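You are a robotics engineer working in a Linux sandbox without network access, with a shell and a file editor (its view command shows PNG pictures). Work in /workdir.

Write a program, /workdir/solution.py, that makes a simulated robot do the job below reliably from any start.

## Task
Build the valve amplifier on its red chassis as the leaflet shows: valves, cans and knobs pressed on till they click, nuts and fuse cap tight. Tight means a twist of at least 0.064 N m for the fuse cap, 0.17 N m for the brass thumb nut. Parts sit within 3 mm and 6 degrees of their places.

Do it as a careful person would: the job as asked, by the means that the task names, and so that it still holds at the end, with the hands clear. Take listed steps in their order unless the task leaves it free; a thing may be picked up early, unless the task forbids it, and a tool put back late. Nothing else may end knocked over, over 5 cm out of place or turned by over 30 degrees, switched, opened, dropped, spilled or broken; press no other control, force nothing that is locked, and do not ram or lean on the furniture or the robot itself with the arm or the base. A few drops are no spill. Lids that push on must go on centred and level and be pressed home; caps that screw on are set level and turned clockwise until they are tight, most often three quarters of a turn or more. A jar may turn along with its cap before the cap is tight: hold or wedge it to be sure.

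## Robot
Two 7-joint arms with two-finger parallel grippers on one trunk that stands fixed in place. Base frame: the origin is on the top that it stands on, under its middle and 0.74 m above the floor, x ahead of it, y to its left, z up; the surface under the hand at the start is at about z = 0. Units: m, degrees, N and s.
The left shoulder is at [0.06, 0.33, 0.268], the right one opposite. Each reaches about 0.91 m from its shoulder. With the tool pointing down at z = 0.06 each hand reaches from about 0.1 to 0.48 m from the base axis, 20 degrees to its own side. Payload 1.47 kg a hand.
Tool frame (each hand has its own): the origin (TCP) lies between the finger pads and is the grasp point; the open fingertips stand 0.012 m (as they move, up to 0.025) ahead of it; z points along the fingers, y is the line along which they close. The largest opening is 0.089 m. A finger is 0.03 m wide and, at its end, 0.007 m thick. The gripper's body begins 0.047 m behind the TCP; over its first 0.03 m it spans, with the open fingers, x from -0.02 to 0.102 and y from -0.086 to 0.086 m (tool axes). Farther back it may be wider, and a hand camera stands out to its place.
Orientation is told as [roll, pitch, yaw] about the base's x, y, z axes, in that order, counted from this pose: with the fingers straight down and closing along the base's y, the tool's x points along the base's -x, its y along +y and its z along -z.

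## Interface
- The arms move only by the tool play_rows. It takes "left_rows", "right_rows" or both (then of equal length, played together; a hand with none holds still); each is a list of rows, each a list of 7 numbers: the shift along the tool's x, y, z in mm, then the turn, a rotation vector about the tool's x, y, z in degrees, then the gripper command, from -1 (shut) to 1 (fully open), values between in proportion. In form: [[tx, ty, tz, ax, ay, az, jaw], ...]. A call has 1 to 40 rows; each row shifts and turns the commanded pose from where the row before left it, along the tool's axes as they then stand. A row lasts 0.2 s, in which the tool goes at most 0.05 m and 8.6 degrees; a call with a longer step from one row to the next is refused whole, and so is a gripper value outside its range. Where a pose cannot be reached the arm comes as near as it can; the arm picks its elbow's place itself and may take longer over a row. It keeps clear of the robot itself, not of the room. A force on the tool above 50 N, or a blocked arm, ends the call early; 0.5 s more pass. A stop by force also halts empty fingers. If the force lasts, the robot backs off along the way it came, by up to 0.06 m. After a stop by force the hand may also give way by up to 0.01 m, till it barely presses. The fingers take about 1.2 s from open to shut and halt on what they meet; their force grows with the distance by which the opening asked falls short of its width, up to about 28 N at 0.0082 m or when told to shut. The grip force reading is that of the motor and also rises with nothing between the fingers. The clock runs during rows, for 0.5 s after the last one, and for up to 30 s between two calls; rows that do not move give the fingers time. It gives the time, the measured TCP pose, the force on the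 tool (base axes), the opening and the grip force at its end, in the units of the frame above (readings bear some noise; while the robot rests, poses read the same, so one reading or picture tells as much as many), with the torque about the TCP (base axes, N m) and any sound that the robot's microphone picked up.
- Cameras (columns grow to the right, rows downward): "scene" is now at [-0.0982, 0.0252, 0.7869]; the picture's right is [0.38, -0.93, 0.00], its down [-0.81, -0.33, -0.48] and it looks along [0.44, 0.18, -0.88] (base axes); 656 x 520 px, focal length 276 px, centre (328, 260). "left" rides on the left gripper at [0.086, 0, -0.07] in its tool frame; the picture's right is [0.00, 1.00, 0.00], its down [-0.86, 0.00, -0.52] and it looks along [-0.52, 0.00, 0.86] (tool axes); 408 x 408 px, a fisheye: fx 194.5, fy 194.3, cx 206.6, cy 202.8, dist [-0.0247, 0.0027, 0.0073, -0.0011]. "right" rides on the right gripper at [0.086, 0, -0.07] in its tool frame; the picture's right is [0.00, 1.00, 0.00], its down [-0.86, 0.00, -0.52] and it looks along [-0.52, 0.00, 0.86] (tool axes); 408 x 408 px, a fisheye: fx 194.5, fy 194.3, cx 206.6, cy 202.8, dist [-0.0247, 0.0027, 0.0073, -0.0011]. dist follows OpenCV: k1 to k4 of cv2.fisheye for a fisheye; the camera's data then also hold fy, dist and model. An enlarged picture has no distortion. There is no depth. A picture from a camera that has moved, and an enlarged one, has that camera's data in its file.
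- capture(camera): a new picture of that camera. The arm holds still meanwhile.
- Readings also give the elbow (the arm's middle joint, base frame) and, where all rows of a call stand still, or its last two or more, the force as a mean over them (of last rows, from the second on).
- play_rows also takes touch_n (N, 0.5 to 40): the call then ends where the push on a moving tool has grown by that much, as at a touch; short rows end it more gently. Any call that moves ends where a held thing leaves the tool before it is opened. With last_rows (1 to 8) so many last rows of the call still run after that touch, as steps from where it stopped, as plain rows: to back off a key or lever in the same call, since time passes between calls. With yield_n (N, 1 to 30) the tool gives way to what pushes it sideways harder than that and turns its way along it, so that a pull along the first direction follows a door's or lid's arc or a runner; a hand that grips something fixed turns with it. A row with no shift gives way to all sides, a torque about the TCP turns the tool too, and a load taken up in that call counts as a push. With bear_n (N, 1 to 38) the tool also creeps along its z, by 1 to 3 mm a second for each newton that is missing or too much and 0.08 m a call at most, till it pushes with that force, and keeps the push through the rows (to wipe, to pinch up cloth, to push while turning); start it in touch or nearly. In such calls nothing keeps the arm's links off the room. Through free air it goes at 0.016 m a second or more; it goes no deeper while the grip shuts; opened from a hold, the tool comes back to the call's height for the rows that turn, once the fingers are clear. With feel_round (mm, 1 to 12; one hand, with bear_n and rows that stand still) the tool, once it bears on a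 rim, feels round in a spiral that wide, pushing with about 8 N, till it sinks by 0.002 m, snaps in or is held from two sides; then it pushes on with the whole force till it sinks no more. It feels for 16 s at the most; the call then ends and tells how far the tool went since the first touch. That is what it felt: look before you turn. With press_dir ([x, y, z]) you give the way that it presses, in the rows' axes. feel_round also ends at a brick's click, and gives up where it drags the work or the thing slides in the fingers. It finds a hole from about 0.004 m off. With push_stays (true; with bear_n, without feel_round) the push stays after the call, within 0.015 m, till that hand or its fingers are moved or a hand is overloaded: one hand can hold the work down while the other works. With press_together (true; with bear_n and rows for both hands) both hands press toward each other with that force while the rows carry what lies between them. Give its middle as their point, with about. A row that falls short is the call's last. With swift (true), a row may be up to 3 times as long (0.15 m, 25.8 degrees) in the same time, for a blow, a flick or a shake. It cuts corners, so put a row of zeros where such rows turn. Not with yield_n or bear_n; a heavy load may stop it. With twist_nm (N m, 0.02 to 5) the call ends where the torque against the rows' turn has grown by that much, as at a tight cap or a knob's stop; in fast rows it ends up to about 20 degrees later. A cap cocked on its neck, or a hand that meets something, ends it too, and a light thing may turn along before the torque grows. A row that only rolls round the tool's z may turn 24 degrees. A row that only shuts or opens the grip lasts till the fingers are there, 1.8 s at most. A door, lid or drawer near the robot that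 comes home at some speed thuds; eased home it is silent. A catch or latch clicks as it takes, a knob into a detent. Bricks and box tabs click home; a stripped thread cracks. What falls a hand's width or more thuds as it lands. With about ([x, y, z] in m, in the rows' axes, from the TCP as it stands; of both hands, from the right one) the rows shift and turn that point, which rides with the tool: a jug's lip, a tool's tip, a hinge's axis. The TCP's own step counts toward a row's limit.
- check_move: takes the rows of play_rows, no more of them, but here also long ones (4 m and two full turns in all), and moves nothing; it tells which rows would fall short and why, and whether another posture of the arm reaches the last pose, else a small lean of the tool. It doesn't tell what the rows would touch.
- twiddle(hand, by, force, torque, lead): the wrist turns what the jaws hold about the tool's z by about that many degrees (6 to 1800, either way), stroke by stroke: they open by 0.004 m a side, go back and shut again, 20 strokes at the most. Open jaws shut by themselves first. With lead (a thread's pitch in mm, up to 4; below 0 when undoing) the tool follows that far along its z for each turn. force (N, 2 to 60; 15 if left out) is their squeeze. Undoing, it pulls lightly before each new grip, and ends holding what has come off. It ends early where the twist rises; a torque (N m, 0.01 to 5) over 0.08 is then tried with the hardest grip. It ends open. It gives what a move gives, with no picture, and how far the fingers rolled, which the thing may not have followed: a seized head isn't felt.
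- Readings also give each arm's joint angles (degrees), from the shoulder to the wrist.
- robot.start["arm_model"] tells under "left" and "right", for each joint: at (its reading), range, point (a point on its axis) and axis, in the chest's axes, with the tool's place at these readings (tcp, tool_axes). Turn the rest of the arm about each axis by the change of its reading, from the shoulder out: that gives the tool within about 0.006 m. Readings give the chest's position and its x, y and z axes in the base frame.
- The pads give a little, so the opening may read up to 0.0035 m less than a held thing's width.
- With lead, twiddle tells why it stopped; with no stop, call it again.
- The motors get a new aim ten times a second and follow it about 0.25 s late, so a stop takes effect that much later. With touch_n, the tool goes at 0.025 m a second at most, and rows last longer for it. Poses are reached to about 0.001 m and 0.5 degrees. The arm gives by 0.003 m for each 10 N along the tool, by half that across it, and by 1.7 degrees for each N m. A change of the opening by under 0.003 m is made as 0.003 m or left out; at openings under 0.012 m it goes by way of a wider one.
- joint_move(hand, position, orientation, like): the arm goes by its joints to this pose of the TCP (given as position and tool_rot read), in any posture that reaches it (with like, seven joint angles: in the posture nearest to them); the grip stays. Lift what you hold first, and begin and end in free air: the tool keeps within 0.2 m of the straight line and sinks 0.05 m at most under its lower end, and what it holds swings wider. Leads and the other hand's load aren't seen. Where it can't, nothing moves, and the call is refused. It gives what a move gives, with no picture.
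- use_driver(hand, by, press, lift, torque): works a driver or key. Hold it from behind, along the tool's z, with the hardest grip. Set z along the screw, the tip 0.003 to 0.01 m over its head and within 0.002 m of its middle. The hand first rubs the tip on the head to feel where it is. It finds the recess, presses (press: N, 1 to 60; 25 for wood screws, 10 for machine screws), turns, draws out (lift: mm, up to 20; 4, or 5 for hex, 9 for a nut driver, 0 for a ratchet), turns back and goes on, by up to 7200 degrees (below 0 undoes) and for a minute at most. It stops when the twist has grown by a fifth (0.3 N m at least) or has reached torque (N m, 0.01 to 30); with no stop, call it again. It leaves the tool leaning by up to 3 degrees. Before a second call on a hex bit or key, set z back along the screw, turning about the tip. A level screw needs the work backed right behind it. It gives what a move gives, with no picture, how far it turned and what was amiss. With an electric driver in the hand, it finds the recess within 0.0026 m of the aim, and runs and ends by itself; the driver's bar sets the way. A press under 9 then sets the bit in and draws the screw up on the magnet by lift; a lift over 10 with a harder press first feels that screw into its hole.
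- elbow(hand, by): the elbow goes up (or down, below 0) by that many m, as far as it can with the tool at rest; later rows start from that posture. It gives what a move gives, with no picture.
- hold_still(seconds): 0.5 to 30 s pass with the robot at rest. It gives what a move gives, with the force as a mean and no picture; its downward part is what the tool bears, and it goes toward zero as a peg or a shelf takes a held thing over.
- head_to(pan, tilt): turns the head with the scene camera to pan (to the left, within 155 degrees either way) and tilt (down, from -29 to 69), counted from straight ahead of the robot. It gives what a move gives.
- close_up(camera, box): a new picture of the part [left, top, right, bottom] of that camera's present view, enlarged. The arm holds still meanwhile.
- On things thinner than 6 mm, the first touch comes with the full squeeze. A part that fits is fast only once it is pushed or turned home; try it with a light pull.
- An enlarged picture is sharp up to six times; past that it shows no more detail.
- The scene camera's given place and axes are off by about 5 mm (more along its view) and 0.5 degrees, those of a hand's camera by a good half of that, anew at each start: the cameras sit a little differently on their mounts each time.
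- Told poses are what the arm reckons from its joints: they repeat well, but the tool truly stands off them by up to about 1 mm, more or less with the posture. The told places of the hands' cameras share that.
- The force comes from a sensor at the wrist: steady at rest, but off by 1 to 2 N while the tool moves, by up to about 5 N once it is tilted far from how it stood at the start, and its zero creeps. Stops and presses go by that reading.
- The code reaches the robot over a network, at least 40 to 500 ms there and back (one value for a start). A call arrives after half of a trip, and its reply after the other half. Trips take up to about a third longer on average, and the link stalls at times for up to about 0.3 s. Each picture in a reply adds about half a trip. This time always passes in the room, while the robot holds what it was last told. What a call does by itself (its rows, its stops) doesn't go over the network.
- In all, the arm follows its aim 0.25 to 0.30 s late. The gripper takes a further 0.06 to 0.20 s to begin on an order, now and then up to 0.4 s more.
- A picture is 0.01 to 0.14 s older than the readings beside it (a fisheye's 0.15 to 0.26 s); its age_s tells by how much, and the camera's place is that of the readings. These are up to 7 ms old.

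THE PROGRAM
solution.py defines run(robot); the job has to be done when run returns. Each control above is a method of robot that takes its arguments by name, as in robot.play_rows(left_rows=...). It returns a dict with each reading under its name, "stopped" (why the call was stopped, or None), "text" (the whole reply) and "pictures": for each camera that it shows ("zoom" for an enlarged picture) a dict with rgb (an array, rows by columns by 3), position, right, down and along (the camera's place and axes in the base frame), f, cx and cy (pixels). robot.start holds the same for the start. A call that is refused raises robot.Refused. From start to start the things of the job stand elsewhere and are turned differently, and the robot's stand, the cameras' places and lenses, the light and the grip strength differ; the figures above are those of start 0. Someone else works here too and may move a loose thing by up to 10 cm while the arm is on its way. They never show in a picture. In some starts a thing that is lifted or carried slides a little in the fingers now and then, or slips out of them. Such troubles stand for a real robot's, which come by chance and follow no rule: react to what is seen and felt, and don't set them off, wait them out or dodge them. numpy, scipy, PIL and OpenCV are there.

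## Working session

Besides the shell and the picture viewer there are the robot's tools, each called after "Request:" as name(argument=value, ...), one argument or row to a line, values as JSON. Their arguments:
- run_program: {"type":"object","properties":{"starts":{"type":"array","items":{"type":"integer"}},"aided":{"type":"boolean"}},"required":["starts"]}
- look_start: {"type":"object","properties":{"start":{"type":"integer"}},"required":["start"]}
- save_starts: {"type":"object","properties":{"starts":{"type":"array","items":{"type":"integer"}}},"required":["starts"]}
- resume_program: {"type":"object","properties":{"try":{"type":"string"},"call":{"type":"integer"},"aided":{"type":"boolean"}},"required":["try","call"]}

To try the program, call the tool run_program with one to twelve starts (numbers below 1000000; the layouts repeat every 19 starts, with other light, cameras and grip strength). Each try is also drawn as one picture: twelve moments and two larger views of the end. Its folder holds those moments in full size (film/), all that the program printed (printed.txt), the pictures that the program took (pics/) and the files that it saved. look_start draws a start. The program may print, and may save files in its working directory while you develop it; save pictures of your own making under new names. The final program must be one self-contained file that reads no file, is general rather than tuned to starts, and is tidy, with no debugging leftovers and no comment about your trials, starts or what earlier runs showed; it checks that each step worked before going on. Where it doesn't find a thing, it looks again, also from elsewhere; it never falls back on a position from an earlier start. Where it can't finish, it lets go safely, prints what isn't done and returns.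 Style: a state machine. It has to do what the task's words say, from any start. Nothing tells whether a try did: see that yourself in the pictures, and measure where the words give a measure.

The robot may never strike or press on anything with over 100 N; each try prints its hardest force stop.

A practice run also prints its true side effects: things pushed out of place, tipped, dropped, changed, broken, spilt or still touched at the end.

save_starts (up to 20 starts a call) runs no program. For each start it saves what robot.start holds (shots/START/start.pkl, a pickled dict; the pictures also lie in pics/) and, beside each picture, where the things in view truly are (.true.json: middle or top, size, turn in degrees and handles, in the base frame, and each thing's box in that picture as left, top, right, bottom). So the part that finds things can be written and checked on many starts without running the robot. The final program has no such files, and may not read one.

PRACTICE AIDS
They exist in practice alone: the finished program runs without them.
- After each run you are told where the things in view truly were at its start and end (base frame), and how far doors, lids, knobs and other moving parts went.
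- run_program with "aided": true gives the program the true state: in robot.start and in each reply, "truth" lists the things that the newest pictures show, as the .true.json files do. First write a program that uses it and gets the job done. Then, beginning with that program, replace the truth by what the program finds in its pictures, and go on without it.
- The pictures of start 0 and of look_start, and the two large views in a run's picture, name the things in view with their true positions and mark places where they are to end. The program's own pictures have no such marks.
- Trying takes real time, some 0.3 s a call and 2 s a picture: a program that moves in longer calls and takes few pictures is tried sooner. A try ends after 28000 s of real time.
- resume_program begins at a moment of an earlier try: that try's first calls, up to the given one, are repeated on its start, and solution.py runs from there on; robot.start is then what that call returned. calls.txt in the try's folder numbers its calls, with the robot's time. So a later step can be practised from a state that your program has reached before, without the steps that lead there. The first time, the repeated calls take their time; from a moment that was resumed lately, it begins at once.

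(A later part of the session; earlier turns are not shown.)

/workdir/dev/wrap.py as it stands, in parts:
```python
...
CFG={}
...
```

Request:
resume_program(
  try="030_start126",
  call=322,
  aided=true,
)

```text
start 126: the program ran to its end; ended at 497 s after 0 calls; force stops 0; side effects: none; picture: runs/032_start126/film.png
truly, at the start (base frame, m): amplifier chassis middle [0.275, 0.225, 0.077], turned -90.0 degrees; fuse middle [0.23, 0.01, 0.025], turned -90.0 degrees; valve guard middle [0.375, -0.07, 0.02], turned -90.0 degrees; small valve middle [0.346, 0.47, 0.02], turned -36.0 degrees; screening can middle [0.361, 0.392, 0.023], turned -177.0 degrees; power valve middle [0.31, 0.048, 0.024], turned -128.0 degrees; small valve middle [0.246, 0.422, 0.02], turned 46.0 degrees; screening can middle [0.278, 0.596, 0.023], turned 35.0 degrees; power valve middle [0.282, -0.103, 0.025], turned -107.0 degrees; rectifier valve middle [0.1, -0.044, 0.015], turned -10.0 degrees; cream knob middle [0.393, 0.583, 0.019], turned -1.0 degrees; cream knob middle [0.196, 0.587, 0.019], turned -77.0 degrees; cream knob middle [0.294, 0.541, 0.019], turned 147.0 degrees; fuse cap middle [0.23, -0.045, 0.025], turned -90.0 degrees; brass thumb nut middle [0.254, -0.2, 0.016], turned 58.0 degrees; brass thumb nut middle [0.223, -0.129, 0.016], turned 3.0 degrees
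truly, at the end (base frame, m): amplifier chassis middle [0.275, 0.225, 0.077], turned -90.0 degrees; fuse middle [0.23, 0.01, 0.025], turned -90.0 degrees; valve guard middle [0.301, 0.209, 0.104], turned -89.0 degrees; small valve middle [0.27, 0.261, 0.075], turned -57.0 degrees; screening can middle [0.27, 0.261, 0.077], turned 130.0 degrees; power valve middle [0.27, 0.146, 0.088], turned 117.0 degrees; small valve middle [0.27, 0.306, 0.076], turned 30.0 degrees; screening can middle [0.27, 0.307, 0.077], turned -70.0 degrees; power valve middle [0.269, 0.201, 0.088], turned 126.0 degrees; rectifier valve middle [0.332, 0.225, 0.082], turned 157.0 degrees; cream knob middle [0.393, 0.583, 0.019], turned -1.0 degrees; cream knob middle [0.196, 0.587, 0.019], turned -77.0 degrees; cream knob middle [0.294, 0.541, 0.019], turned 147.0 degrees; fuse cap middle [0.23, -0.045, 0.025], turned -90.0 degrees; brass thumb nut middle [0.254, -0.2, 0.016], turned 58.0 degrees; brass thumb nut middle [0.223, -0.129, 0.016], turned 3.0 degrees
Traceback (most recent call last):
  File "solution.py", line 2407, in run
    try: _run(DEV)
         ~~~~^^^^^
  File "solution.py", line 2309, in run
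    Job(robot).run()
    ~~~^^^^^^^
  File "solution.py", line 1907, in __init__
    self.rig = Rig(robot)
               ~~~^^^^^^^
  File "solution.py", line 2398, in _rinit
    if 'start' not in CFG or 'arm_model' in robot.start: return _ri(self,robot)
                                                                ~~~^^^^^^^^^^^^
  File "solution.py", line 271, in __init__
    self.cameras = {hand: Camera(start["pictures"][hand], *self.pose(hand)) for hand in OTHER}
                                 ~~~~~~~~~~~~~~~~~^^^^^^
KeyError: 'left'

end t=0 calls=0 real=0 cpu=1
```

```bash
cd /workdir/dev; cat wrap.py; cat st.py; cat src/00_head.py src/10_robot.py
```

```text
# ---- development wrapper
import pickle as _pk, time as _tm, traceback as _tb, sys as _sys
np.set_printoptions(precision=1,suppress=True,linewidth=250)
CFG={}
class _Stop(BaseException): pass
class _W:
    def __init__(s,robot):
        s._r=robot; s.start=robot.start; s.Refused=robot.Refused; s.n=0; s.f=open('log.txt','w'); s.t=0; s.rec=[]; s.truth=[]; s.tag=''; s.line=''; s.bad=0; s.turned=0
    def note(s,*a): print(f'   [{s.n}]',*a,file=s.f,flush=True)
    def __getattr__(s,name):
        def f(**kw):
            try: r=getattr(s._r,name)(**kw)
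            except s._r.Refused as e: s.note('REFUSED',name,e); raise
            s.n+=1
            hs=[h for h in('left','right') if h+'_rows' in kw or kw.get('hand')==h]
            a={k:(len(v) if k.endswith('rows') and not isinstance(v,int) else np.round(v,2).tolist() if not isinstance(v,(str,bool)) else v) for k,v in kw.items() if k!='box'}
            ex=[l[:330].split('; the commanded')[0] for l in r['text'].split('\n') if not l.startswith(('left_','right_','time','chest','head pan','left joints','right joints'))]
            o=''
            if 'left_position' in r:
                s.t=r['time']
                for h in hs: o+=f" {h[0].upper()} {(np.array(r[h+'_position'])*1000).round(1).tolist()} {r[h+'_tool_rot']} F{r[h+'_ft_force']} T{r[h+'_wrist_torque']} w{r[h+'_grip_width']*1000:.1f}/{r[h+'_grip_force']} q{np.round(r[h+'_joint angles']).astype(int).tolist()}"
            if name=='close_up':
                s.truth=r.get('truth',[]); j=s.job; h=kw['camera']
                s.rec.append(dict(n=s.n,tag=s.tag,hand=h,pic=r['pictures']['zoom'],pose=j.rig.pose(h),opening=j.rig.opening(h),truth=s.truth,error=j.rig.cameras[h].error,wood=j.rig.cameras[h].wood,
                    hold=j.hold and (j.hold.kind.name,j.hold.centre,j.hold.axis,j.hold.width),part=j.part and (j.part.kind.name,j.part.centre,j.part.axis),step=j.to_do and j.to_do[0].name))
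            for w in('leant','out of reach','thud','crack'):
                if w in r['text'] and name!='check_move': s.line+=f' !{w}@{s.n}'
            print(s.n,f'{s.t:.1f}',name,' '.join(f'{k}={v}' for k,v in a.items()),o.replace(', ',','),*(ex if name!='close_up' else []),file=s.f,flush=True)
            if s.t>CFG.get('tmax',1500): raise _Stop()
            return r
        return f
_KEY={'rectifier':'rectifier','power valve':'power','small valve':'small','screening can':'screening can','fuse cap':'fuse cap','knob':'knob','thumb nut':'nut','fuse':'fuse','valve guard':'guard'}
def _true(part):
    T=[t for t in DEV.truth if _KEY[part.kind.name] in t['name'] and 'board' not in t['name'] and (part.kind is not FUSE or t['name']=='fuse')]
    if not T: return ''
    t=min(T,key=lambda t:np.linalg.norm(t['centre']-part.centre)); return f" err{(part.centre-t['centre'])*1e3} tilt {angle_between(part.axis,UP):.0f}/{t['tilt']}"
def _hs(h): return 'end' if abs(h.axis[1])>.5 else f'phi{np.degrees(np.arctan2(h.axis[0],-h.axis[2])):.0f}[{h.pad_span()[0]*1e3:.0f},{h.pad_span()[1]*1e3:.0f}]x{h.centre[0]*1e3:.0f}'
def _tag(name,after=None):
    f=getattr(Eyes,name)
    def w(self,*a,**k):
        old=DEV.tag; DEV.tag=name
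        try: r=f(self,*a,**k)
        finally: DEV.tag=old
        if after: after(self,r,*a)
        return r
    setattr(Eyes,name,w)
def _ch(self,r,*a):
    c=self.bench.chassis; t=[t for t in DEV.truth if 'chassis' in t['name']]
    DEV.note('CHASSIS',f'{c.x*1e3:.1f} {c.y*1e3:.1f} {wrap(c.yaw):.2f}',t and (t[0]['centre'],t[0]['yaw']),[(h,k.error*[1e3,1e3,1e3,1,1,1]) for h,k in self.rig.cameras.items()] if len(a)==2 else '')
_tag('inspect',lambda s,r,p: DEV.note('INSPECT',p.kind.name,p.centre*1e3,'->',r and f'{r.centre*1e3} {np.round(r.axis,2).tolist()} s{r.score:.2f}'+_true(r)))
_tag('check_hold',lambda s,r,h,hold: DEV.note('HOLD',_hs(hold),_true(hold.part(*s.rig.pose(h))),'->',_hs(r),_true(r.part(*s.rig.pose(h)))))
_tag('survey',lambda s,r,*a: DEV.note('SURVEY',[(p.kind.name,np.round(p.centre*1e3).astype(int).tolist(),round(float(p.score),2)) for p in s.bench.loose]))
for _n in('check_chassis','calibrate','find_chassis'): _tag(_n,_ch)
def _state(name):
    f=getattr(Job,name)
    def w(self):
        DEV.job=self; t=_tm.process_time(); n=len(self.to_do); nm=n and self.to_do[0].name; DEV.note('==',name.upper(),self.to_do[0].name if self.to_do else '')
        try: nxt=f(self)
        except Setback as e:
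            DEV.note('SETBACK',e); DEV.line+=f' X{name}@{DEV.n}'; DEV.bad+=1
            if DEV.bad>CFG.get('bad',99): print(e); raise _Stop()
            raise
        o=''
        if name in('pick','pass_over') and self.hold: o=f' {self.hand[0].upper()} {_hs(self.hold)}'; DEV.note(o)
        if name in('put_down','clear_way','search','drag'): DEV.line+=' '+name
        DEV.note(f'cpu {_tm.process_time()-t:.1f}')
        if len(self.to_do)<n:
            if DEV.line: print(f'{nm} t={DEV.t:.0f}{DEV.line}')
            DEV.line=''
        if name=='survey' and 'steps' in CFG:
            k=CFG['steps']; k=k(self) if callable(k) else k; self.to_do=[LEAFLET[i] for i in k]; self.bench.fitted=[LEAFLET[i] for i in CFG.get('virtual',[])]
        return nxt
    setattr(Job,name,w)
for _s in list(State)[:-1]: _state(_s.name.lower())
_wu=Job.winds_up
def _winds(self,hold,angle,twist):
    r=_wu(self,hold,angle,twist); DEV.note('WINDS',r,f'{self.twist(hold)-twist+self.planner.step.twist:.2f} after {DEV.turned:.0f}'); 
    if r: DEV.line+=f' tight{self.twist(hold)-twist+self.planner.step.twist:.2f}@{DEV.turned:.0f}'; DEV.turned=0
    return r
Job.winds_up=_winds
_sb=Job.swing_back
def _swb(self,*a):
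    r=_sb(self,*a); DEV.turned+=r[1]; return r
Job.swing_back=_swb
_ri=Rig.__init__
def _rinit(self,robot):
    if 'start' not in CFG or 'arm_model' in robot.start: return _ri(self,robot)
    now=robot.start; robot.start=CFG['start']
    for p in robot.start['pictures'].values(): p['rgb']=np.zeros((408,408,3))
    _ri(self,robot); self.reading=now; self.jaws={h:self.opening(h) for h in OTHER}
Rig.__init__=_rinit
_run=run
def run(robot):
    global DEV
    DEV=_W(robot); t0=_tm.time()
    try: _run(DEV)
    except _Stop: print('dev stop')
    except Exception: print(_tb.format_exc()[-900:])
    print(f'end t={DEV.t:.0f} calls={DEV.n} real={_tm.time()-t0:.0f} cpu={_tm.process_time():.0f}',DEV.line)
    if CFG.get('rec',1): _pk.dump(DEV.rec,open('rec.pkl','wb'))
import pickle,sys,base64
s=pickle.load(open(f'/workdir/shots/{sys.argv[1]}/start.pkl','rb')); s.pop('truth',None); s['text']=''
for p in s['pictures'].values(): p['rgb']=None
print(f"import base64;CFG['start']=_pk.loads(base64.b64decode({base64.b64encode(pickle.dumps(s))}))")
"""Builds the valve amplifier in the order of its leaflet.

The hand cameras find the chassis and the loose parts. Each part is picked up, passed to the other
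hand if it does not stand upright, felt into its place and pressed or screwed home.
Lengths are in metres, except in the tables marked mm; angles are in degrees.
"""
import itertools
from dataclasses import dataclass, replace
from enum import Enum, auto
from functools import cache, cached_property, partial, reduce

import cv2
import numpy as np
from scipy.optimize import least_squares
from scipy.spatial import cKDTree
from scipy.spatial.transform import Rotation

MM = 1e-3
UP = np.array([0.0, 0.0, 1.0])
OTHER = {"left": "right", "right": "left"}


class Setback(Exception):
    """A step did not work out, and the state machine has to recover."""


# ---------------------------------------------------------------------------------------------- geometry

def unit(v):
    v = np.asarray(v, float)
    return v / np.maximum(np.linalg.norm(v, axis=-1, keepdims=True), 1e-12)


def rotation(vector):
    return Rotation.from_rotvec(vector, degrees=True).as_matrix()


def rotation_vector(R):
    return Rotation.from_matrix(R).as_rotvec(degrees=True)


def heading(angle):
    angle = np.radians(angle)
    return np.stack([np.cos(angle), np.sin(angle), np.zeros_like(angle)], -1)


def bearing(v):
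    return np.degrees(np.arctan2(v[..., 1], v[..., 0]))


def wrap(angle):
    return (angle + 180) % 360 - 180


def angle_between(a, b):
    return np.degrees(np.arccos(np.clip(np.sum(a * b, -1), -1, 1)))


def frame(z, x=None):
    """Axes with the given z, and with x as near as can be to the given one (by default a level one)."""
    z = unit(z)
    x = np.cross(UP, z) + [1e-6, 0, 0] if x is None else np.asarray(x, float)
    x = unit(x - np.sum(x * z, -1, keepdims=True) * z)
    return np.stack(np.broadcast_arrays(x, np.cross(z, x), z), -1)


def grid(*axes):
    """All combinations of the given values, one column for each."""
    return [a.ravel() for a in np.meshgrid(*axes, indexing="ij")]


@dataclass
class Solid:
    """A box, or a cylinder along its own z."""
    centre: np.ndarray
    axes: np.ndarray
    half: np.ndarray
    round: bool = False

    @property
    def top(self):
        return self.centre[2] + np.abs(self.axes[2]) @ self.half

    def distance(self, points):
        x, y, z = np.abs(np.tensordot(self.axes, points - self.centre, (0, -1)))
        x, y = (-1.0, np.sqrt(x * x + y * y)) if self.round else (x, y)
        over = [x - self.half[0], y - self.half[1], z - self.half[2]]
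        return np.sqrt(sum(np.maximum(each, 0) ** 2 for each in over)) + np.minimum(reduce(np.maximum, over), 0)

    def surface(self, step):
        """Points on its skin, about a step apart."""
        x, y, z = (np.linspace(-h, h, int(2 * h / step) + 2) for h in self.half)
        if self.round:
            angle, z = grid(np.linspace(0, 360, max(8, int(6.3 * self.half[0] / step)), endpoint=False), z)
            local = self.half[0] * heading(angle) + z[:, None] * UP
        else:
            local = np.stack(grid(x, y, z), 1)
            local = local[np.isclose(np.abs(local), self.half).any(1)]
        return local @ self.axes.T + self.centre


def box(centre, size, yaw=0.0):
    return Solid(np.array(centre, float), rotation(yaw * UP), np.array(size) / 2)


def rod(start, end, radius):
    start, end = np.array(start, float), np.array(end, float)
    half = np.array([radius, radius, np.linalg.norm(end - start) / 2])
    return Solid((start + end) / 2, frame(end - start), half, True)


def placed(points, p, R):
    """Points given in tool axes, as they stand at each of the poses."""
    return points @ np.swapaxes(R, -1, -2) + p[..., None, :]


def clearance(points, solids):
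    return np.min([solid.distance(points) for solid in solids], 0)


def bunched(points):
    """The points in equal bunches of near neighbours."""
    bunches = np.resize(points, (1, 1 << len(points).bit_length(), 3))
    while bunches.shape[1] > 64:
        widest = np.ptp(bunches, axis=1).argmax(1)[:, None, None]
        order = np.argsort(np.take_along_axis(bunches, widest, 2), 1)
        bunches = np.take_along_axis(bunches, order, 1).reshape(2 * len(bunches), -1, 3)
    return bunches


def gaps(points, p, R, solids, limit):
    """For each pose, the least distance of the points (tool axes) from the solids, up to the limit."""
    bunches = bunched(points)
    middles = bunches.mean(1)
    radii = np.linalg.norm(bunches - middles[:, None], axis=2).max(1)
    middles, least = placed(middles, p, R), np.full(len(p), limit)
    low, high = middles.min(0, initial=9), middles.max(0, initial=-9)
    for solid in solids:
        reach = np.abs(solid.axes) @ solid.half + limit + radii[:, None]
        some = np.flatnonzero(((low < solid.centre + reach) & (high > solid.centre - reach)).all(1))
        pose, k = np.nonzero((solid.distance(middles[:, some]) - radii[some] < least[:, None]) & (least[:, None] > -0.005))
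        np.minimum.at(least, pose, solid.distance(placed(bunches[some[k]], p[pose], R[pose])).min(1))
    return least


# ---------------------------------------------------------------------------------------------- the robot

FULL_OPENING = 0.0887
PAD_WIDTH, PAD_LENGTH = 0.030, 0.037
MAST = rod([0, 0, 0], [-0.03, 0, 0.7], 0.055)
PARK = {"left": (45, 0.45, 0.28), "right": (-20, 0.36, 0.28)}   # bearing and distance from the shoulder, height


def tip_depth(opening):
    """How far the fingertips stand ahead of the TCP; the fingers swing on 55 mm links."""
    return np.sqrt(0.055 ** 2 - (opening / 2 - 0.009) ** 2) - 0.0299


def pointing_down(camera_bearing):
    return frame(-UP, heading(camera_bearing))


def finger_points(opening):
    """The skin of both fingers and their links, in tool axes."""
    inner, tip = opening / 2 / MM, tip_depth(opening) / MM
    pieces = [box([0, inner + 3.5, tip - 18.5], [30, 7, 37]).surface(5),
              box([0, inner + 10, tip - 25], [15, 6, 32]).surface(7),
              box([0, inner + 11, tip - 52], [30, 14, 30]).surface(10)]
    elbow = min(inner + 52, 86)
    for a, b in (((inner + 15, tip - 40), (elbow, tip - 66)), ((elbow, tip - 68), (50, tip - 92))):
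        pieces += [np.linspace([x, *a], [x, *b], 10) for x in (-8, 0, 8)]
    finger = np.vstack(pieces) * MM
    return np.vstack([finger, finger * [1, -1, 1]])


def body_points():
    """The skin of the gripper's body, its camera and the wrist, in tool axes."""
    pieces = []
    for z in np.arange(-46, -151, -8):
        share = (-46 - z) / 104
        ring = heading(np.arange(0, 360, 10.0))
        ring = np.sign(ring) * np.abs(ring) ** (0.5 + 0.4 * share)
        pieces.append(ring * [28 + 9 * share, 51 - 7 * share ** 3, 0] + [4 - 4 * share, 0, z])
    pieces += [pieces[0] * [scale, scale, 1] for scale in (0.35, 0.7)]
    pieces += [rod([0, 0, -165], [0, 0, -285], 52).surface(16),
               box([-45, 0, -101], [26, 36, 38]).surface(9),
               Solid(np.array([89.0, 0, -82]), rotation([0, -31, 0]), np.array([14.0, 14, 12])).surface(8),
               rod([33, 0, -120], [80, 0, -90], 6).surface(9)]
    return np.vstack(pieces) * MM


BODY_POINTS = body_points()


@cache
def hand_points(opening):
    return np.vstack([finger_points(opening), BODY_POINTS])


class Arm:
    """Kinematics of one arm, from the robot's own description of it."""

    def __init__(self, model, chest, chest_axes):
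        chest_axes = np.array(chest_axes)
        self.at = np.array(model["at"])
        self.low, self.high = np.array(model["range"]).T
        self.points = np.array(model["point"]) @ chest_axes + chest
        self.axes = unit(np.array(model["axis"]) @ chest_axes)
        self.tcp = np.array(model["tcp"]) @ chest_axes + chest
        tool = np.array(model["tool_axes"]) @ chest_axes
        self.tool = frame(tool[2], tool[0])
        self.shoulder = self.points[1]
        self.foot = self.shoulder * [1, 1, 0]

    def forward(self, q):
        """For rows of joint angles: the tool's position and axes, and each joint's point and axis."""
        turn, shift = np.tile(np.eye(3), (len(q), 1, 1)), np.zeros((len(q), 3))
        points, axes = [], []
        for j in range(7):
            points.append(turn @ self.points[j] + shift)
            axes.append(turn @ self.axes[j])
            turn = turn @ rotation(self.axes[j] * (q[:, j, None] - self.at[j]))
            shift = points[-1] - turn @ self.points[j]
        return turn @ self.tcp + shift, turn @ self.tool, np.stack(points, 1), np.stack(axes, 1)

    def solve(self, p, R):
        """For rows of poses: the elbow-up joint angles, and their ease (degrees left to the nearest limit)."""
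        wrist = p - 0.27 * R[:, :, 2] - self.shoulder
        span = np.linalg.norm(wrist, axis=1)
        q = np.zeros((len(p), 7))
        q[:, 0] = np.sign(self.axes[0, 2]) * bearing(wrist)
        q[:, 1] = np.interp(span, [0.2, 0.45, 0.68], [-45, 0, 50])
        q[:, 3] = np.interp(span, [0.2, 0.45, 0.68], [160, 110, 35])
        q[:, 5] = 180 - q[:, 3] - q[:, 1]
        roll = np.einsum("ni,nij->nj", R[:, :, 0], self.forward(q)[1])
        q[:, 6] = bearing(roll) * np.sign(self.axes[6] @ self.tool[:, 2])
        free = [0, 1, 3, 4, 5, 6]
        for _ in range(16):
            at, turn, points, axes = self.forward(q)
            miss = np.c_[p - at, 0.2 * np.radians(rotation_vector(R @ np.swapaxes(turn, 1, 2)))]
            J = np.concatenate([np.cross(axes, at[:, None] - points), 0.2 * axes], 2)[:, free]
            step = np.degrees(np.linalg.solve(J @ np.swapaxes(J, 1, 2) + 1e-4 * np.eye(6), J @ miss[..., None]))
            q[:, free] += step[..., 0] / np.maximum(1, np.abs(step).max(1) / 25)
        q[:, 6] = wrap(q[:, 6])
        low = np.maximum(self.low, [-110, -100, -90, 30, -140, 5, -160])
        high = np.minimum(self.high, [110, 100, 90, 180, 140, 170, 160])
        past_mast = MAST.distance(np.linspace(points[:, 3], points[:, 6], 6)).min(0) - 0.05
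        ease = np.minimum(np.minimum(q - low, high - q).min(1), 500 * past_mast)
        return q, np.where(np.linalg.norm(miss, axis=1) < 0.0005, ease, -180)

    def column(self):
        return rod(self.foot, self.shoulder + 0.06 * UP, 0.072)

    def links(self, q):
        """The moving links at these joint angles, with the berth that the controller gives them."""
        tcp, _, points, axes = (a[0] for a in self.forward(np.array([q])))
        housing = rod(self.shoulder, self.shoulder + 0.135 * np.sign(self.axes[0, 2]) * axes[1], 0.066)
        return [housing] + [rod(a, b, 0.07) for a, b in itertools.pairwise([*points[[1, 3, 4, 6]], tcp])]


class Rig:
    """The robot's controls, told in poses of the base frame. All moves start from the measured pose."""

    def __init__(self, robot):
        self.robot = robot
        self.reading = start = robot.start
        self.arms = {hand: Arm(start["arm_model"][hand], start["chest position"], start["chest axes"])
                     for hand in OTHER}
        self.jaws = {hand: self.opening(hand) for hand in OTHER}
        self.clicked = False   # set whenever a click is heard
        self.cameras = {hand: Camera(start["pictures"][hand], *self.pose(hand)) for hand in OTHER}

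    def pose(self, hand):
        turn = Rotation.from_euler("xyz", self.reading[hand + "_tool_rot"], degrees=True).as_matrix()
        return np.array(self.reading[hand + "_position"]), turn * [-1, 1, -1]

    def opening(self, hand):
        return self.reading[hand + "_grip_width"]

    def force(self, hand):
        return np.array(self.reading[hand + "_ft_force"])

    def torque(self, hand):
        return np.array(self.reading[hand + "_wrist_torque"])

    def joints(self, hand):
        return np.array(self.reading[hand + "_joint angles"])

    def call(self, name, **arguments):
        try:
            reply = getattr(self.robot, name)(**arguments)
        except self.robot.Refused as refusal:
            raise Setback(f"{name} was refused: {refusal}") from refusal
        if "left_position" in reply:
            self.reading = reply
            self.clicked |= "snap" in reply["text"]
        return reply

    def row(self, hand, shift=(0, 0, 0), turn=(0, 0, 0)):
        jaw = np.clip(2 * self.jaws[hand] / FULL_OPENING - 1, -1, 1)
        return [float(v) for v in (*np.divide(shift, MM), *turn, jaw)]

    def rows(self, hand, poses):
        return [self.row(hand, (p1 - p0) @ R0, rotation_vector(R0.T @ R1))
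                for (p0, R0), (p1, R1) in itertools.pairwise([self.pose(hand), *poses])]

    def play(self, hand, rows, **options):
        """Plays the rows; tells why they were stopped, if they were."""
        for first in range(0, len(rows), 40):
            if self.call("play_rows", **{hand + "_rows": rows[first:first + 40]}, **options)["stopped"]:
                break
        return self.reading["stopped"]

    def follow(self, hand, poses, **options):
        return self.play(hand, self.rows(hand, poses), **options)

    def reaches(self, hand, poses):
        """Asks the controller whether the hand can go through these poses without meeting the robot."""
        keep = np.unique(np.linspace(len(poses) - 1, 0, min(len(poses), 40)).round().astype(int))
        return "fall short" not in self.call("check_move", **{hand + "_rows": self.rows(hand, [poses[i] for i in keep])})["text"]

    def move_by_joints(self, hand, pose, posture):
        turn = Rotation.from_matrix(pose[1] * [-1, 1, -1]).as_euler("xyz", degrees=True)
        self.call("joint_move", hand=hand, position=pose[0].tolist(), orientation=turn.tolist(), like=posture.tolist())

    def move(self, hand, p, R=None, step=0.03, **options):
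        """Goes in a straight line; tells why it was stopped, if it was."""
        start = self.pose(hand)
        return self.follow(hand, line(start, (p, start[1] if R is None else R), step, 8), **options)

    def shift(self, hand, by, **options):
        return self.move(hand, self.pose(hand)[0] + by, **options)

    def grip(self, hand, opening):
        self.jaws[hand] = opening
        self.play(hand, [self.row(hand)])
        return self.opening(hand)

    def photograph(self, hand, points):
        """An enlarged picture that takes in the points."""
        camera = self.cameras[hand]
        return self.call("close_up", camera=hand, box=camera.box_round(points, *self.pose(hand)))["pictures"]["zoom"]


def line(start, end, step, turn):
    """Poses from one to another in steps of at most the given length and angle."""
    (p0, R0), (p1, R1) = start, end
    vector = rotation_vector(R1 @ R0.T)
    count = int(max(np.linalg.norm(p1 - p0) / step, np.linalg.norm(vector) / turn)) + 1
    return [(p0 + (p1 - p0) * k / count, rotation(vector * k / count) @ R0) for k in range(1, count + 1)]


class Camera:
    """A hand camera: its fisheye lens, its told place on the tool, the error found in that place,
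    and the tones in which it sees the bench top."""

    def __init__(self, picture, p, R):
        self.lens = np.array([[picture["f"], 0, picture["cx"]], [0, picture["fy"], picture["cy"]], [0, 0, 1]])
        self.distortion = np.array(picture["dist"], float)
        self.size = picture["rgb"].shape[0]
        self.place = (picture["position"] - p) @ R
        self.axes = R.T @ picture_axes(picture)
        self.error = np.zeros(6)
        self.wood = np.array([5.05, 0.43, 0.0])

    def box_round(self, points, p, R):
        rays = ((points - p) @ R - self.place) @ self.axes
        rays[:, 2] = np.maximum(rays[:, 2], 0.01)
        pixels = cv2.fisheye.projectPoints(rays[None], np.zeros(3), np.zeros(3), self.lens, self.distortion)[0][0]
        pixels = np.clip(pixels, 0, self.size)
        half = max(np.ptp(pixels, axis=0).max(), self.size / 6) / 2
        middle = np.clip((pixels.min(0) + pixels.max(0)) / 2, half, self.size - half)
        return [float(v) for v in np.clip([*(middle - half), *(middle + half)], 0, self.size)]


def picture_axes(picture):
    return frame(picture["along"], picture["right"])


def true_place(picture, error):
    axes = picture_axes(picture)
    return picture["position"] + axes @ error[:3], axes @ rotation(error[3:])


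def project(picture, error, points):
    eye, axes = true_place(picture, error)
    rays = (points - eye) @ axes
    return picture["f"] * rays[..., :2] / np.maximum(rays[..., 2:], 1e-3) + [picture["cx"] - 0.5, picture["cy"] - 0.5]


def on_level(picture, error, pixel, z):
    """Where the ray through a pixel meets the given height."""
    eye, axes = true_place(picture, error)
    ray = axes @ np.r_[(pixel - [picture["cx"] - 0.5, picture["cy"] - 0.5]) / picture["f"], 1]
    return eye + ray * (z - eye[2]) / ray[2]
```

```bash
cd /workdir/dev; python - <<'E'
s=open('wrap.py').read()
s=s.replace("if 'start' not in CFG or 'arm_model' in robot.start: return","if 'start' not in CFG or robot.start.get('time',1)==0: return")
open('wrap.py','w').write(s)
E
cat mk.sh; bash mk.sh "$(python st.py 126);CFG.update(bad=8,tmax=2600,steps=[7],virtual=list(range(7)))"; cat src/20_chassis.py src/30_parts.py
```

```text
# usage: mk.sh 'CFG.update(...)'  -> dev build;  mk.sh final -> clean build
cd /workdir/dev
if [ "$1" = final ]; then cat src/*.py > ../solution.py; else (cat src/*.py wrap.py; echo "$1") > ../solution.py; fi
python -c "import ast;ast.parse(open('/workdir/solution.py').read())" && wc -l ../solution.py
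2412 ../solution.py
# ---------------------------------------------------------------------------------------------- the chassis

# mm, in the chassis's own axes: x along the row of sockets, y toward the transformers, z up from the bench
DECK, TOPS = 45, 99   # the heights of the deck and of the transformers
DIALS = [(-100, -57), (-45, -57), (10, -57)]
POSTS = [(-118, -5), (118, -5)]
CHASSIS_SOLIDS = [("box", 0, 0, 0, DECK, 270, 170), *[("box", x, 55, DECK, TOPS, 72, 46) for x in (-87, 87)],
                  *[("rod", x, y, DECK, 135, 6) for x, y in POSTS], *[("rod", x, y, 135, 153, 3) for x, y in POSTS],
                  *[("rod", x, y, DECK, 60, 3) for x, y in DIALS], ("rod", 90, -58, DECK, 58, 7),
                  ("rod", 0, 55, DECK, 56, 16), ("rod", 25, -5, DECK, 56, 17), ("rod", 78, -5, DECK, 56, 17),
                  ("rod", -80, -5, DECK, 56, 12), ("rod", -35, -5, DECK, 56, 12)]


@dataclass
class Chassis:
    x: float
    y: float
    yaw: float

    def at(self, local):
        """Base-frame places of points given in the chassis's mm."""
        return np.asarray(local, float) * MM @ rotation(self.yaw * UP).T + [self.x, self.y, 0]

    def solids(self):
        return [box(self.at([x, y, (low + high) / 2]), np.array([*size, high - low]) * MM, self.yaw) if shape == "box"
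                else rod(self.at([x, y, low]), self.at([x, y, high]), size[0] * MM)
                for shape, x, y, low, high, *size in CHASSIS_SOLIDS]

    def updated(self, seen):
        """The pose after a new sighting: halfway to it if it differs no more than sightings do."""
        posts = [(*post, DECK) for post in POSTS]
        if np.linalg.norm(seen.at(posts) - self.at(posts), axis=1).max() > 0.002:
            return seen
        return Chassis((self.x + seen.x) / 2, (self.y + seen.y) / 2, (self.yaw + seen.yaw) / 2)

    def dial_marks(self):
        return self.at([(x, y + side, DECK) for x, y in DIALS for side in (-15, 15)])

    def dial_strip(self):
        return self.at([[x, y, DECK] for x in (-135, 45) for y in (-92, -22)])


def lattice(xs, ys, z):
    return np.stack(np.broadcast_arrays(xs[:, None], ys[None, :], z), -1).astype(float)


def resample(picture, error, points):
    """The picture's colours at a lattice of points, and how many pixels inside its frame each of them lies."""
    pixels = project(picture, error, points).astype(np.float32)
    inside = np.minimum(pixels, picture["rgb"].shape[0] - 1 - pixels).min(-1)
    colours = cv2.remap(picture["rgb"].astype(np.float32), pixels, None, cv2.INTER_CUBIC, borderMode=cv2.BORDER_REPLICATE)
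    return np.maximum(colours, 0), inside


def blurred(image, sigma):
    return cv2.GaussianBlur(image.astype(np.float32), (0, 0), sigma)


def disc(radius):
    return cv2.getStructuringElement(cv2.MORPH_ELLIPSE, (2 * radius + 1, 2 * radius + 1))


def dial_pattern(step):
    """A filter for the eleven ticks that are printed round each knob's shaft."""
    span = np.arange(-72, 73) * step
    points = lattice(span, span, 0)[..., None, :]
    along, across = heading(90 + 28.0 * np.arange(-5, 6)), heading(28.0 * np.arange(-5, 6))
    ticks = np.exp(-((np.sum(points * along, -1) - 14.4) / 1.4) ** 4 - (np.sum(points * across, -1) / 0.5) ** 2).sum(-1)
    band = np.abs(np.linalg.norm(points[..., 0, :], axis=-1) - 14.4) < 2.6
    return ((ticks / ticks.sum() - band / band.sum())).astype(np.float32)


DIAL_STEP = 0.25
DIAL_PATTERN = dial_pattern(DIAL_STEP)


def find_dials(picture, error, chassis, turns=(0,)):
    """The dials that show within 2 cm of where they are expected: {number: pixel}."""
    xs, ys = np.arange(-140, 50, DIAL_STEP), np.arange(-97, -17, DIAL_STEP)
    rows = [round((x - xs[0]) / DIAL_STEP) for x, _ in DIALS]
    best, found = 0, {}
    for turn in turns:
        points = replace(chassis, yaw=chassis.yaw + turn).at(lattice(xs, ys, DECK))
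        colours, inside = resample(picture, error, points)
        light = np.log(blurred(colours[..., 1], 0.8) + 8)
        lines = np.tanh(cv2.morphologyEx(light, cv2.MORPH_TOPHAT, disc(4)) / 0.3) * (inside > 0)
        match = cv2.filter2D(lines.astype(np.float32), -1, DIAL_PATTERN, borderType=cv2.BORDER_CONSTANT)
        windows = [match[row - 90:row + 91] for row in rows]
        joint = sum(cv2.dilate(window, disc(4)) for window in windows)
        if joint.max() <= best:
            continue
        best, found = joint.max(), {}
        i, j = np.clip(np.unravel_index(joint.argmax(), joint.shape), 12, np.array(joint.shape) - 13)
        for number, window in enumerate(windows):
            near = window[i - 10:i + 11, j - 10:j + 11]
            if near.max() > 0.15:
                weight = np.maximum(near - 0.7 * near.max(), 0)[..., None]
                row = rows[number] - 90 + i
                centre = (points[row - 10:row + 11, j - 10:j + 11] * weight).sum((0, 1)) / weight.sum()
                found[number] = project(picture, error, centre)
    return found


def fit_chassis(chassis, sightings, cameras, calibrate):
    """The chassis pose that explains the sightings (hand, picture, dials), and the worst miss in metres.
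    With calibrate, the errors in the hand cameras' places are solved for along with it."""
    hands = sorted({hand for hand, _, _ in sightings}) if calibrate else []
    spread = np.array([0.003, 0.003, 0.005, 0.25, 0.25, 0.2])

    def errors_of(values):
        return {hand: camera.error for hand, camera in cameras.items()} | dict(zip(hands, values[3:].reshape(-1, 6) * spread))

    def misses(values):
        errors, guess = errors_of(values), Chassis(*values[:3])
        return [np.array([on_level(picture, errors[hand], pixel, DECK * MM) - guess.at([*DIALS[number], DECK])
                          for number, pixel in dials.items()])[:, :2] for hand, picture, dials in sightings if dials]

    def residuals(values):
        """The arm's own error shifts a whole picture, so that the shape in it counts for more than its place."""
        weighted = [np.r_[miss.mean(0) / 0.0005, (miss - miss.mean(0)).ravel() / 0.00015] for miss in misses(values)]
        return np.concatenate([*weighted, values[3:], [(values[2] - chassis.yaw) / 5]])

    values = least_squares(residuals, np.r_[chassis.x, chassis.y, chassis.yaw, np.zeros(6 * len(hands))], x_scale="jac").x
    for hand, error in errors_of(values).items():
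        cameras[hand].error = error
    return Chassis(*values[:3]), np.abs(np.vstack(misses(values))).max()


# ---------------------------------------------------------------------------------------------- the parts

# ranges of lightness, yellowness and redness (see tones and likeness), counted from those of the wooden bench top
COLOURS = {"wood": ((-1.0, 9), (-0.15, 0.17), (-0.16, 0.09)), "mat": ((-2.6, -0.5), (-9, -0.46), (-0.3, 0.03)),
           "green": ((-9, 9), (-9, 0.0), (-9, -0.33)), "dark": ((-9, -1.05), (-0.54, 0.7), (-0.3, 0.14)),
           "steel": ((-1.1, 9), (-0.47, -0.15), (-0.1, 0.1)), "cream": ((-0.7, 9), (-0.38, -0.1), (-0.12, 0.04)),
           "brown": ((-1.3, 9), (-0.3, 9), (0.1, 0.33)), "brass": ((-9, 9), (0.14, 9), (-9, -0.07)),
           "red": ((-9, 9), (-9, 9), (0.25, 9))}
COLOUR_RANGES = np.array(list(COLOURS.values()), np.float32)
BOARD = 0.009   # the height of the boards that the parts are laid out on


def spread_over(weights, count):
    """Indices of that many samples, spread evenly by weight."""
    sums = np.cumsum(weights, dtype=float)
    return np.searchsorted(sums, (np.arange(count) + 0.5) / count * sums[-1])


@dataclass(frozen=True, eq=False)
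class Round:
    """A kind of round part. Its profile runs from the middle of its foot to the middle of its top, each corner as
    (radius in mm, height in mm, colour of the face that ends there, whether the corner shows as a line)."""
    name: str
    colour: str
    profile: tuple
    rests: tuple   # the tilts at which it may come to rest
    sure: float    # the agreement with the pictures from which it counts as found
    doubt: float = 0.0   # how much more it takes if it seems to stand on end, as then it looks like many a thing

    @cached_property
    def corners(self):
        corners = np.array([(0, 0)] + [corner[:2] for corner in self.profile]) * MM
        return corners - [0, corners[:, 1].max() / 2]

    @cached_property
    def radius(self):
        return self.corners[:, 0].max()

    @cached_property
    def length(self):
        return 2 * self.corners[:, 1].max()

    def radius_at(self, z):
        return np.interp(z, self.corners[:, 1] + 1e-7 * np.arange(len(self.corners)), self.corners[:, 0], -1, -1)

    def underside(self, axes):
        """For each axis, the lowest points of the profile's corners and the two flanks, counted from the centre."""
        down = unit(axes * axes[:, 2:] - UP)[:, None]
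        flank = self.radius * np.cross(down, axes[:, None])
        return np.hstack([self.corners[:, :1] * down + self.corners[:, 1:] * axes[:, None], flank, -flank])

    def solids(self, centre, axis):
        return [rod(centre + low * axis, centre + high * axis, max(a, b))
                for (a, low), (b, high) in itertools.pairwise(self.corners) if high - low > MM]

    def struck(self, points, direction):
        """Whether rays from the points pass through it."""
        path = points[:, None] + np.arange(0.5 * MM, self.length + self.radius, 0.7 * MM)[:, None] * direction
        return (np.hypot(path[..., 0], path[..., 1]) < self.radius_at(path[..., 2]) - 0.25 * MM).any(1)

    def aspect(self, slant):
        """Even samples of the lines and faces that show to an eye in the x-z plane, at the slant from the axis:
        points on the lines, the ways across them, which of them are outline, points on faces, their colours."""
        eye = rotation([0, slant, 0]) @ UP
        ring = heading(np.arange(1.0, 360, 2))
        steps = np.diff(self.corners, axis=0)
        normals = [n * ring - m * UP for m, n in unit(steps)]
        lines, faces = [], []
        for k, (_, _, colour, sharp) in enumerate(self.profile):
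            radius, z = np.linspace(*self.corners[k:k + 2], 2 * int(np.linalg.norm(steps[k]) / MM) + 3)[1::2].T
            length = np.linalg.norm(steps[k]) / len(z)
            points = radius[:, None, None] * ring + z[:, None, None] * UP
            facing = normals[k] @ eye
            if colour:
                area = radius[:, None] * length * np.maximum(facing, 0)
                faces.append(np.c_[area.ravel(), points.reshape(-1, 3), np.full(area.size, list(COLOURS).index(colour))])
            for j in np.flatnonzero((facing * np.roll(facing, 1) < 0)):
                tangent = unit(steps[k, 0] * ring[j] + steps[k, 1] * UP) * length
                lines.append(np.c_[points[:, j], np.tile([*tangent, *normals[k][j]], (len(z), 1))])
            if k + 1 < len(steps):
                beyond, (radius, z) = normals[k + 1] @ eye, self.corners[k + 1]
                shows = (facing * beyond < 0) | (bool(sharp) & (np.maximum(facing, beyond) > 0))
                lines.append(np.c_[radius * ring + z * UP, np.cross(UP, ring) * radius * np.radians(2),
                                   normals[k] + normals[k + 1]][shows])
        points, tangents, outward = np.split(np.vstack(lines), 3, 1)
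        across = np.cross(tangents, eye)
        chosen = spread_over(np.linalg.norm(across, axis=1) * ~self.struck(points, eye), 72)
        points, across = points[chosen], unit(across[chosen] * np.sum(across * outward, 1)[chosen, None])
        outline = ~self.struck(points + MM * across - self.radius * eye, eye) & ~self.struck(points + MM * across, -eye)
        faces = np.vstack(faces)
        faces = faces[spread_over(faces[:, 0], 401)]
        faces = faces[spread_over(~self.struck(faces[:, 1:4], eye), 48)]
        return np.float32(points), np.float32(across), outline, np.float32(faces[:, 1:4]), faces[:, 4].astype(int)

    @cached_property
    def aspects(self):
        return [np.array(column) for column in zip(*(self.aspect(slant) for slant in np.arange(2, 181, 4)))]

    def showing(self, axes, toward):
        """For each pose, its own axes and its aspect to an eye in the given direction."""
        slant = (angle_between(axes, toward) / 4.001).astype(int)
        return frame(axes, toward + 1e-6), [column[slant] for column in self.aspects]


@dataclass(frozen=True, eq=False)
class Plate:
    """A kind of flat thing, with its axis along its x. All in mm, and counted from its centre."""
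    name: str
    colour: str
    size: tuple
    rim: float           # the width of its wooden rim
    holes: tuple = ()    # x, y, radius
    stands: tuple = ()   # x, y, radius, top
    blocks: tuple = ()   # x, y, length, width, top
    sure: float = 1.3
    roll: float = 0.0    # degrees about its length
    rests = (90,)
    doubt = 0.0

    @property
    def length(self):
        return self.size[0] * MM

    @property
    def radius(self):
        return self.size[1] * MM / 2

    def underside(self, axes):
        return np.linspace(-0.4, 0.4, 5)[:, None] * self.length * axes[:, None] - self.size[2] * MM / 2 * UP

    def axes(self, axis):
        return frame(UP - axis * axis[..., 2:], axis) @ rotation([self.roll, 0, 0])

    def solids(self, centre, axis):
        axes = self.axes(axis)
        return ([Solid(centre, axes, np.array(self.size) * MM / 2)]
                + [rod(centre + axes @ [x, y, 0] * MM, centre + axes @ [x, y, top] * MM, radius * MM)
                   for x, y, radius, top in self.stands]
                + [Solid(centre + axes @ [x, y, top / 2] * MM, axes, np.array([*size, top]) * MM / 2)
                   for x, y, *size, top in self.blocks])

    @cached_property
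    def aspect(self):
        half = np.array(self.size) / 2 - [self.rim, self.rim, 0]
        sides, ring = heading(np.arange(4) * 90.0), heading(np.arange(0, 360, 30.0))
        lines = [[*((side + along * np.cross(UP, side) + UP) * half), *side, 1] for side in sides
                 for along in np.linspace(-0.9, 0.9, int(np.abs(np.cross(UP, side)) @ half / 5) + 4)]
        lines += [[*(radius * way + [x, y, top]), *way, 0] for way in ring
                  for x, y, radius, top in self.stands + tuple((*hole, half[2]) for hole in self.holes)]
        faces = [[x * half[0], y * half[1], half[2], list(COLOURS).index(self.colour)]
                 for x in np.linspace(-0.95, 0.95, 12) for y in (-0.8, -0.6, 0.6, 0.8)]
        faces += [[*(0.8 * radius * way + [x, y, top]), list(COLOURS).index("wood")]
                  for x, y, radius, top in self.stands for way in ring]
        lines, faces = np.float32(lines), np.float32(faces)
        return lines[:, :3] * MM, lines[:, 3:6], lines[:, 6] > 0, faces[:, :3] * MM, faces[:, 3].astype(int)

    def showing(self, axes, toward):
        """As for a round part. Where it has no rim, the outline of a side that faces the eye is its lower edge."""
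        own, (points, across, outline, *faces) = self.axes(axes), self.aspect
        facing = outline & (self.rim == 0) & (np.einsum("ni,nij->nj", toward, own) @ across.T > 0)
        return own, (points - np.float32(facing[..., None] * self.size[2] * MM * UP), across, outline, *faces)


def valve(name, base, radius, length):
    """A valve with a base that is 1.2 mm wider all round than its glass."""
    pins = (9.5, 0, "steel", 0), (9.5, 11.5, "steel", 0)
    foot = (radius, 11.5, base, 1), (radius, 28.5, base, 1), (radius - 1.2, 28.5, base, 0)
    glass = (radius - 1.2, length - 13.5, "dark", 0), (radius - 4, length - 6.5, "dark", 0), (0, length, "dark", 0)
    return Round(name, "dark", pins + foot + glass, (90, 0), 0.78, 0.15)


RECTIFIER = valve("rectifier", "brown", 14.7, 71)
POWER_VALVE = valve("power valve", "dark", 15.6, 83)
SMALL_VALVE = Round("small valve", "dark", ((6, 0, "steel", 0), (6, 7, "steel", 0), (10.3, 7, "dark", 1), (10.3, 44, "dark", 0),
                                            (7.5, 50, "dark", 0), (0, 56, "dark", 0)), (90, 0), 0.88, 0.5)
CAN = Round("screening can", "steel", ((12.5, 0, None, 1), (14.2, 0, None, 1), (14.2, 63, "steel", 1), (5.5, 63, None, 1),
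                                       (0, 63, None, 0)), (90, 0, 180), 1.15, 0.15)
CAP = Round("fuse cap", "dark", ((7, 0, "dark", 1), (11, 0, None, 1), (11, 12, "dark", 0), (11.5, 12.5, "dark", 0),
                                 (11.5, 31, "dark", 0), (10.5, 32, "dark", 1), (0, 32, None, 0)), (90, 0, 180), 1.15)
KNOB = Round("knob", "cream", ((3.3, 0, "dark", 1), (11.5, 0, "cream", 1), (11.5, 12, "cream", 0), (10.3, 19, "cream", 1),
                               (8.3, 19, "cream", 1), (0, 19, "steel", 0)), (0, 30, 90, 180), 1.2)
NUT = Round("thumb nut", "brass", ((3, 0, "dark", 1), (6, 0, "brass", 1), (6, 4, "brass", 0), (12, 4, "brass", 1),
                                   (12, 14, "brass", 1), (3, 14, "brass", 1), (0, 14, "dark", 0)), (0, 25, 50, 90, 180), 1.2)
FUSE = Round("fuse", "steel", ((3.1, 0, "steel", 1), (3.1, 6, "steel", 1), (3.1, 26, None, 1), (3.1, 32, "steel", 1),
                               (0, 32, "steel", 0)), (90, 0), 0.8)
GUARD = Plate("valve guard", "steel", (260, 38, 6), 0,
              holes=(*((27 * k, 0, 7.9) for k in range(-3, 4)), (-118, 0, 3.5), (118, 0, 3.5)))
VALVE_BOARD = Plate("valve board", "mat", (219, 263, 9), 6.5, blocks=((75, -84, 50, 8, 12.5), (75, 84, 50, 8, 12.5)),
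                    stands=((-70, 80, 11, 17.5), (5, 80, 17.3, 17.5), (5, 0, 17.3, 17.5), (5, -80, 17.3, 17.5)))
CAN_BOARD = Plate("can board", "mat", (219, 209, 9), 6.5, stands=((0, 0, 13.7, 16.5), (0, -75, 13.7, 16.5)))
LEAD_BOARD = Plate("lead board", "steel", (251, 251, 9), 6.5, blocks=((0, 0, 200, 200, 12),), sure=1.0)
BOARDS = (VALVE_BOARD, CAN_BOARD, LEAD_BOARD)


@dataclass(eq=False)
class Part:
    kind: Round | Plate
    centre: np.ndarray
    axis: np.ndarray   # from its foot to its top
    score: float = 0.0
    roll: float = 0.0  # of the guard, if it has fallen on something

    @property
    def shape(self):
        return replace(self.kind, roll=self.roll) if self.roll else self.kind

    def solids(self):
        return self.shape.solids(self.centre, self.axis)

    def skin(self, step=0.005):
        return np.vstack([solid.surface(step) for solid in self.solids()])

    def distance(self, points):
        return clearance(points, self.solids())
```

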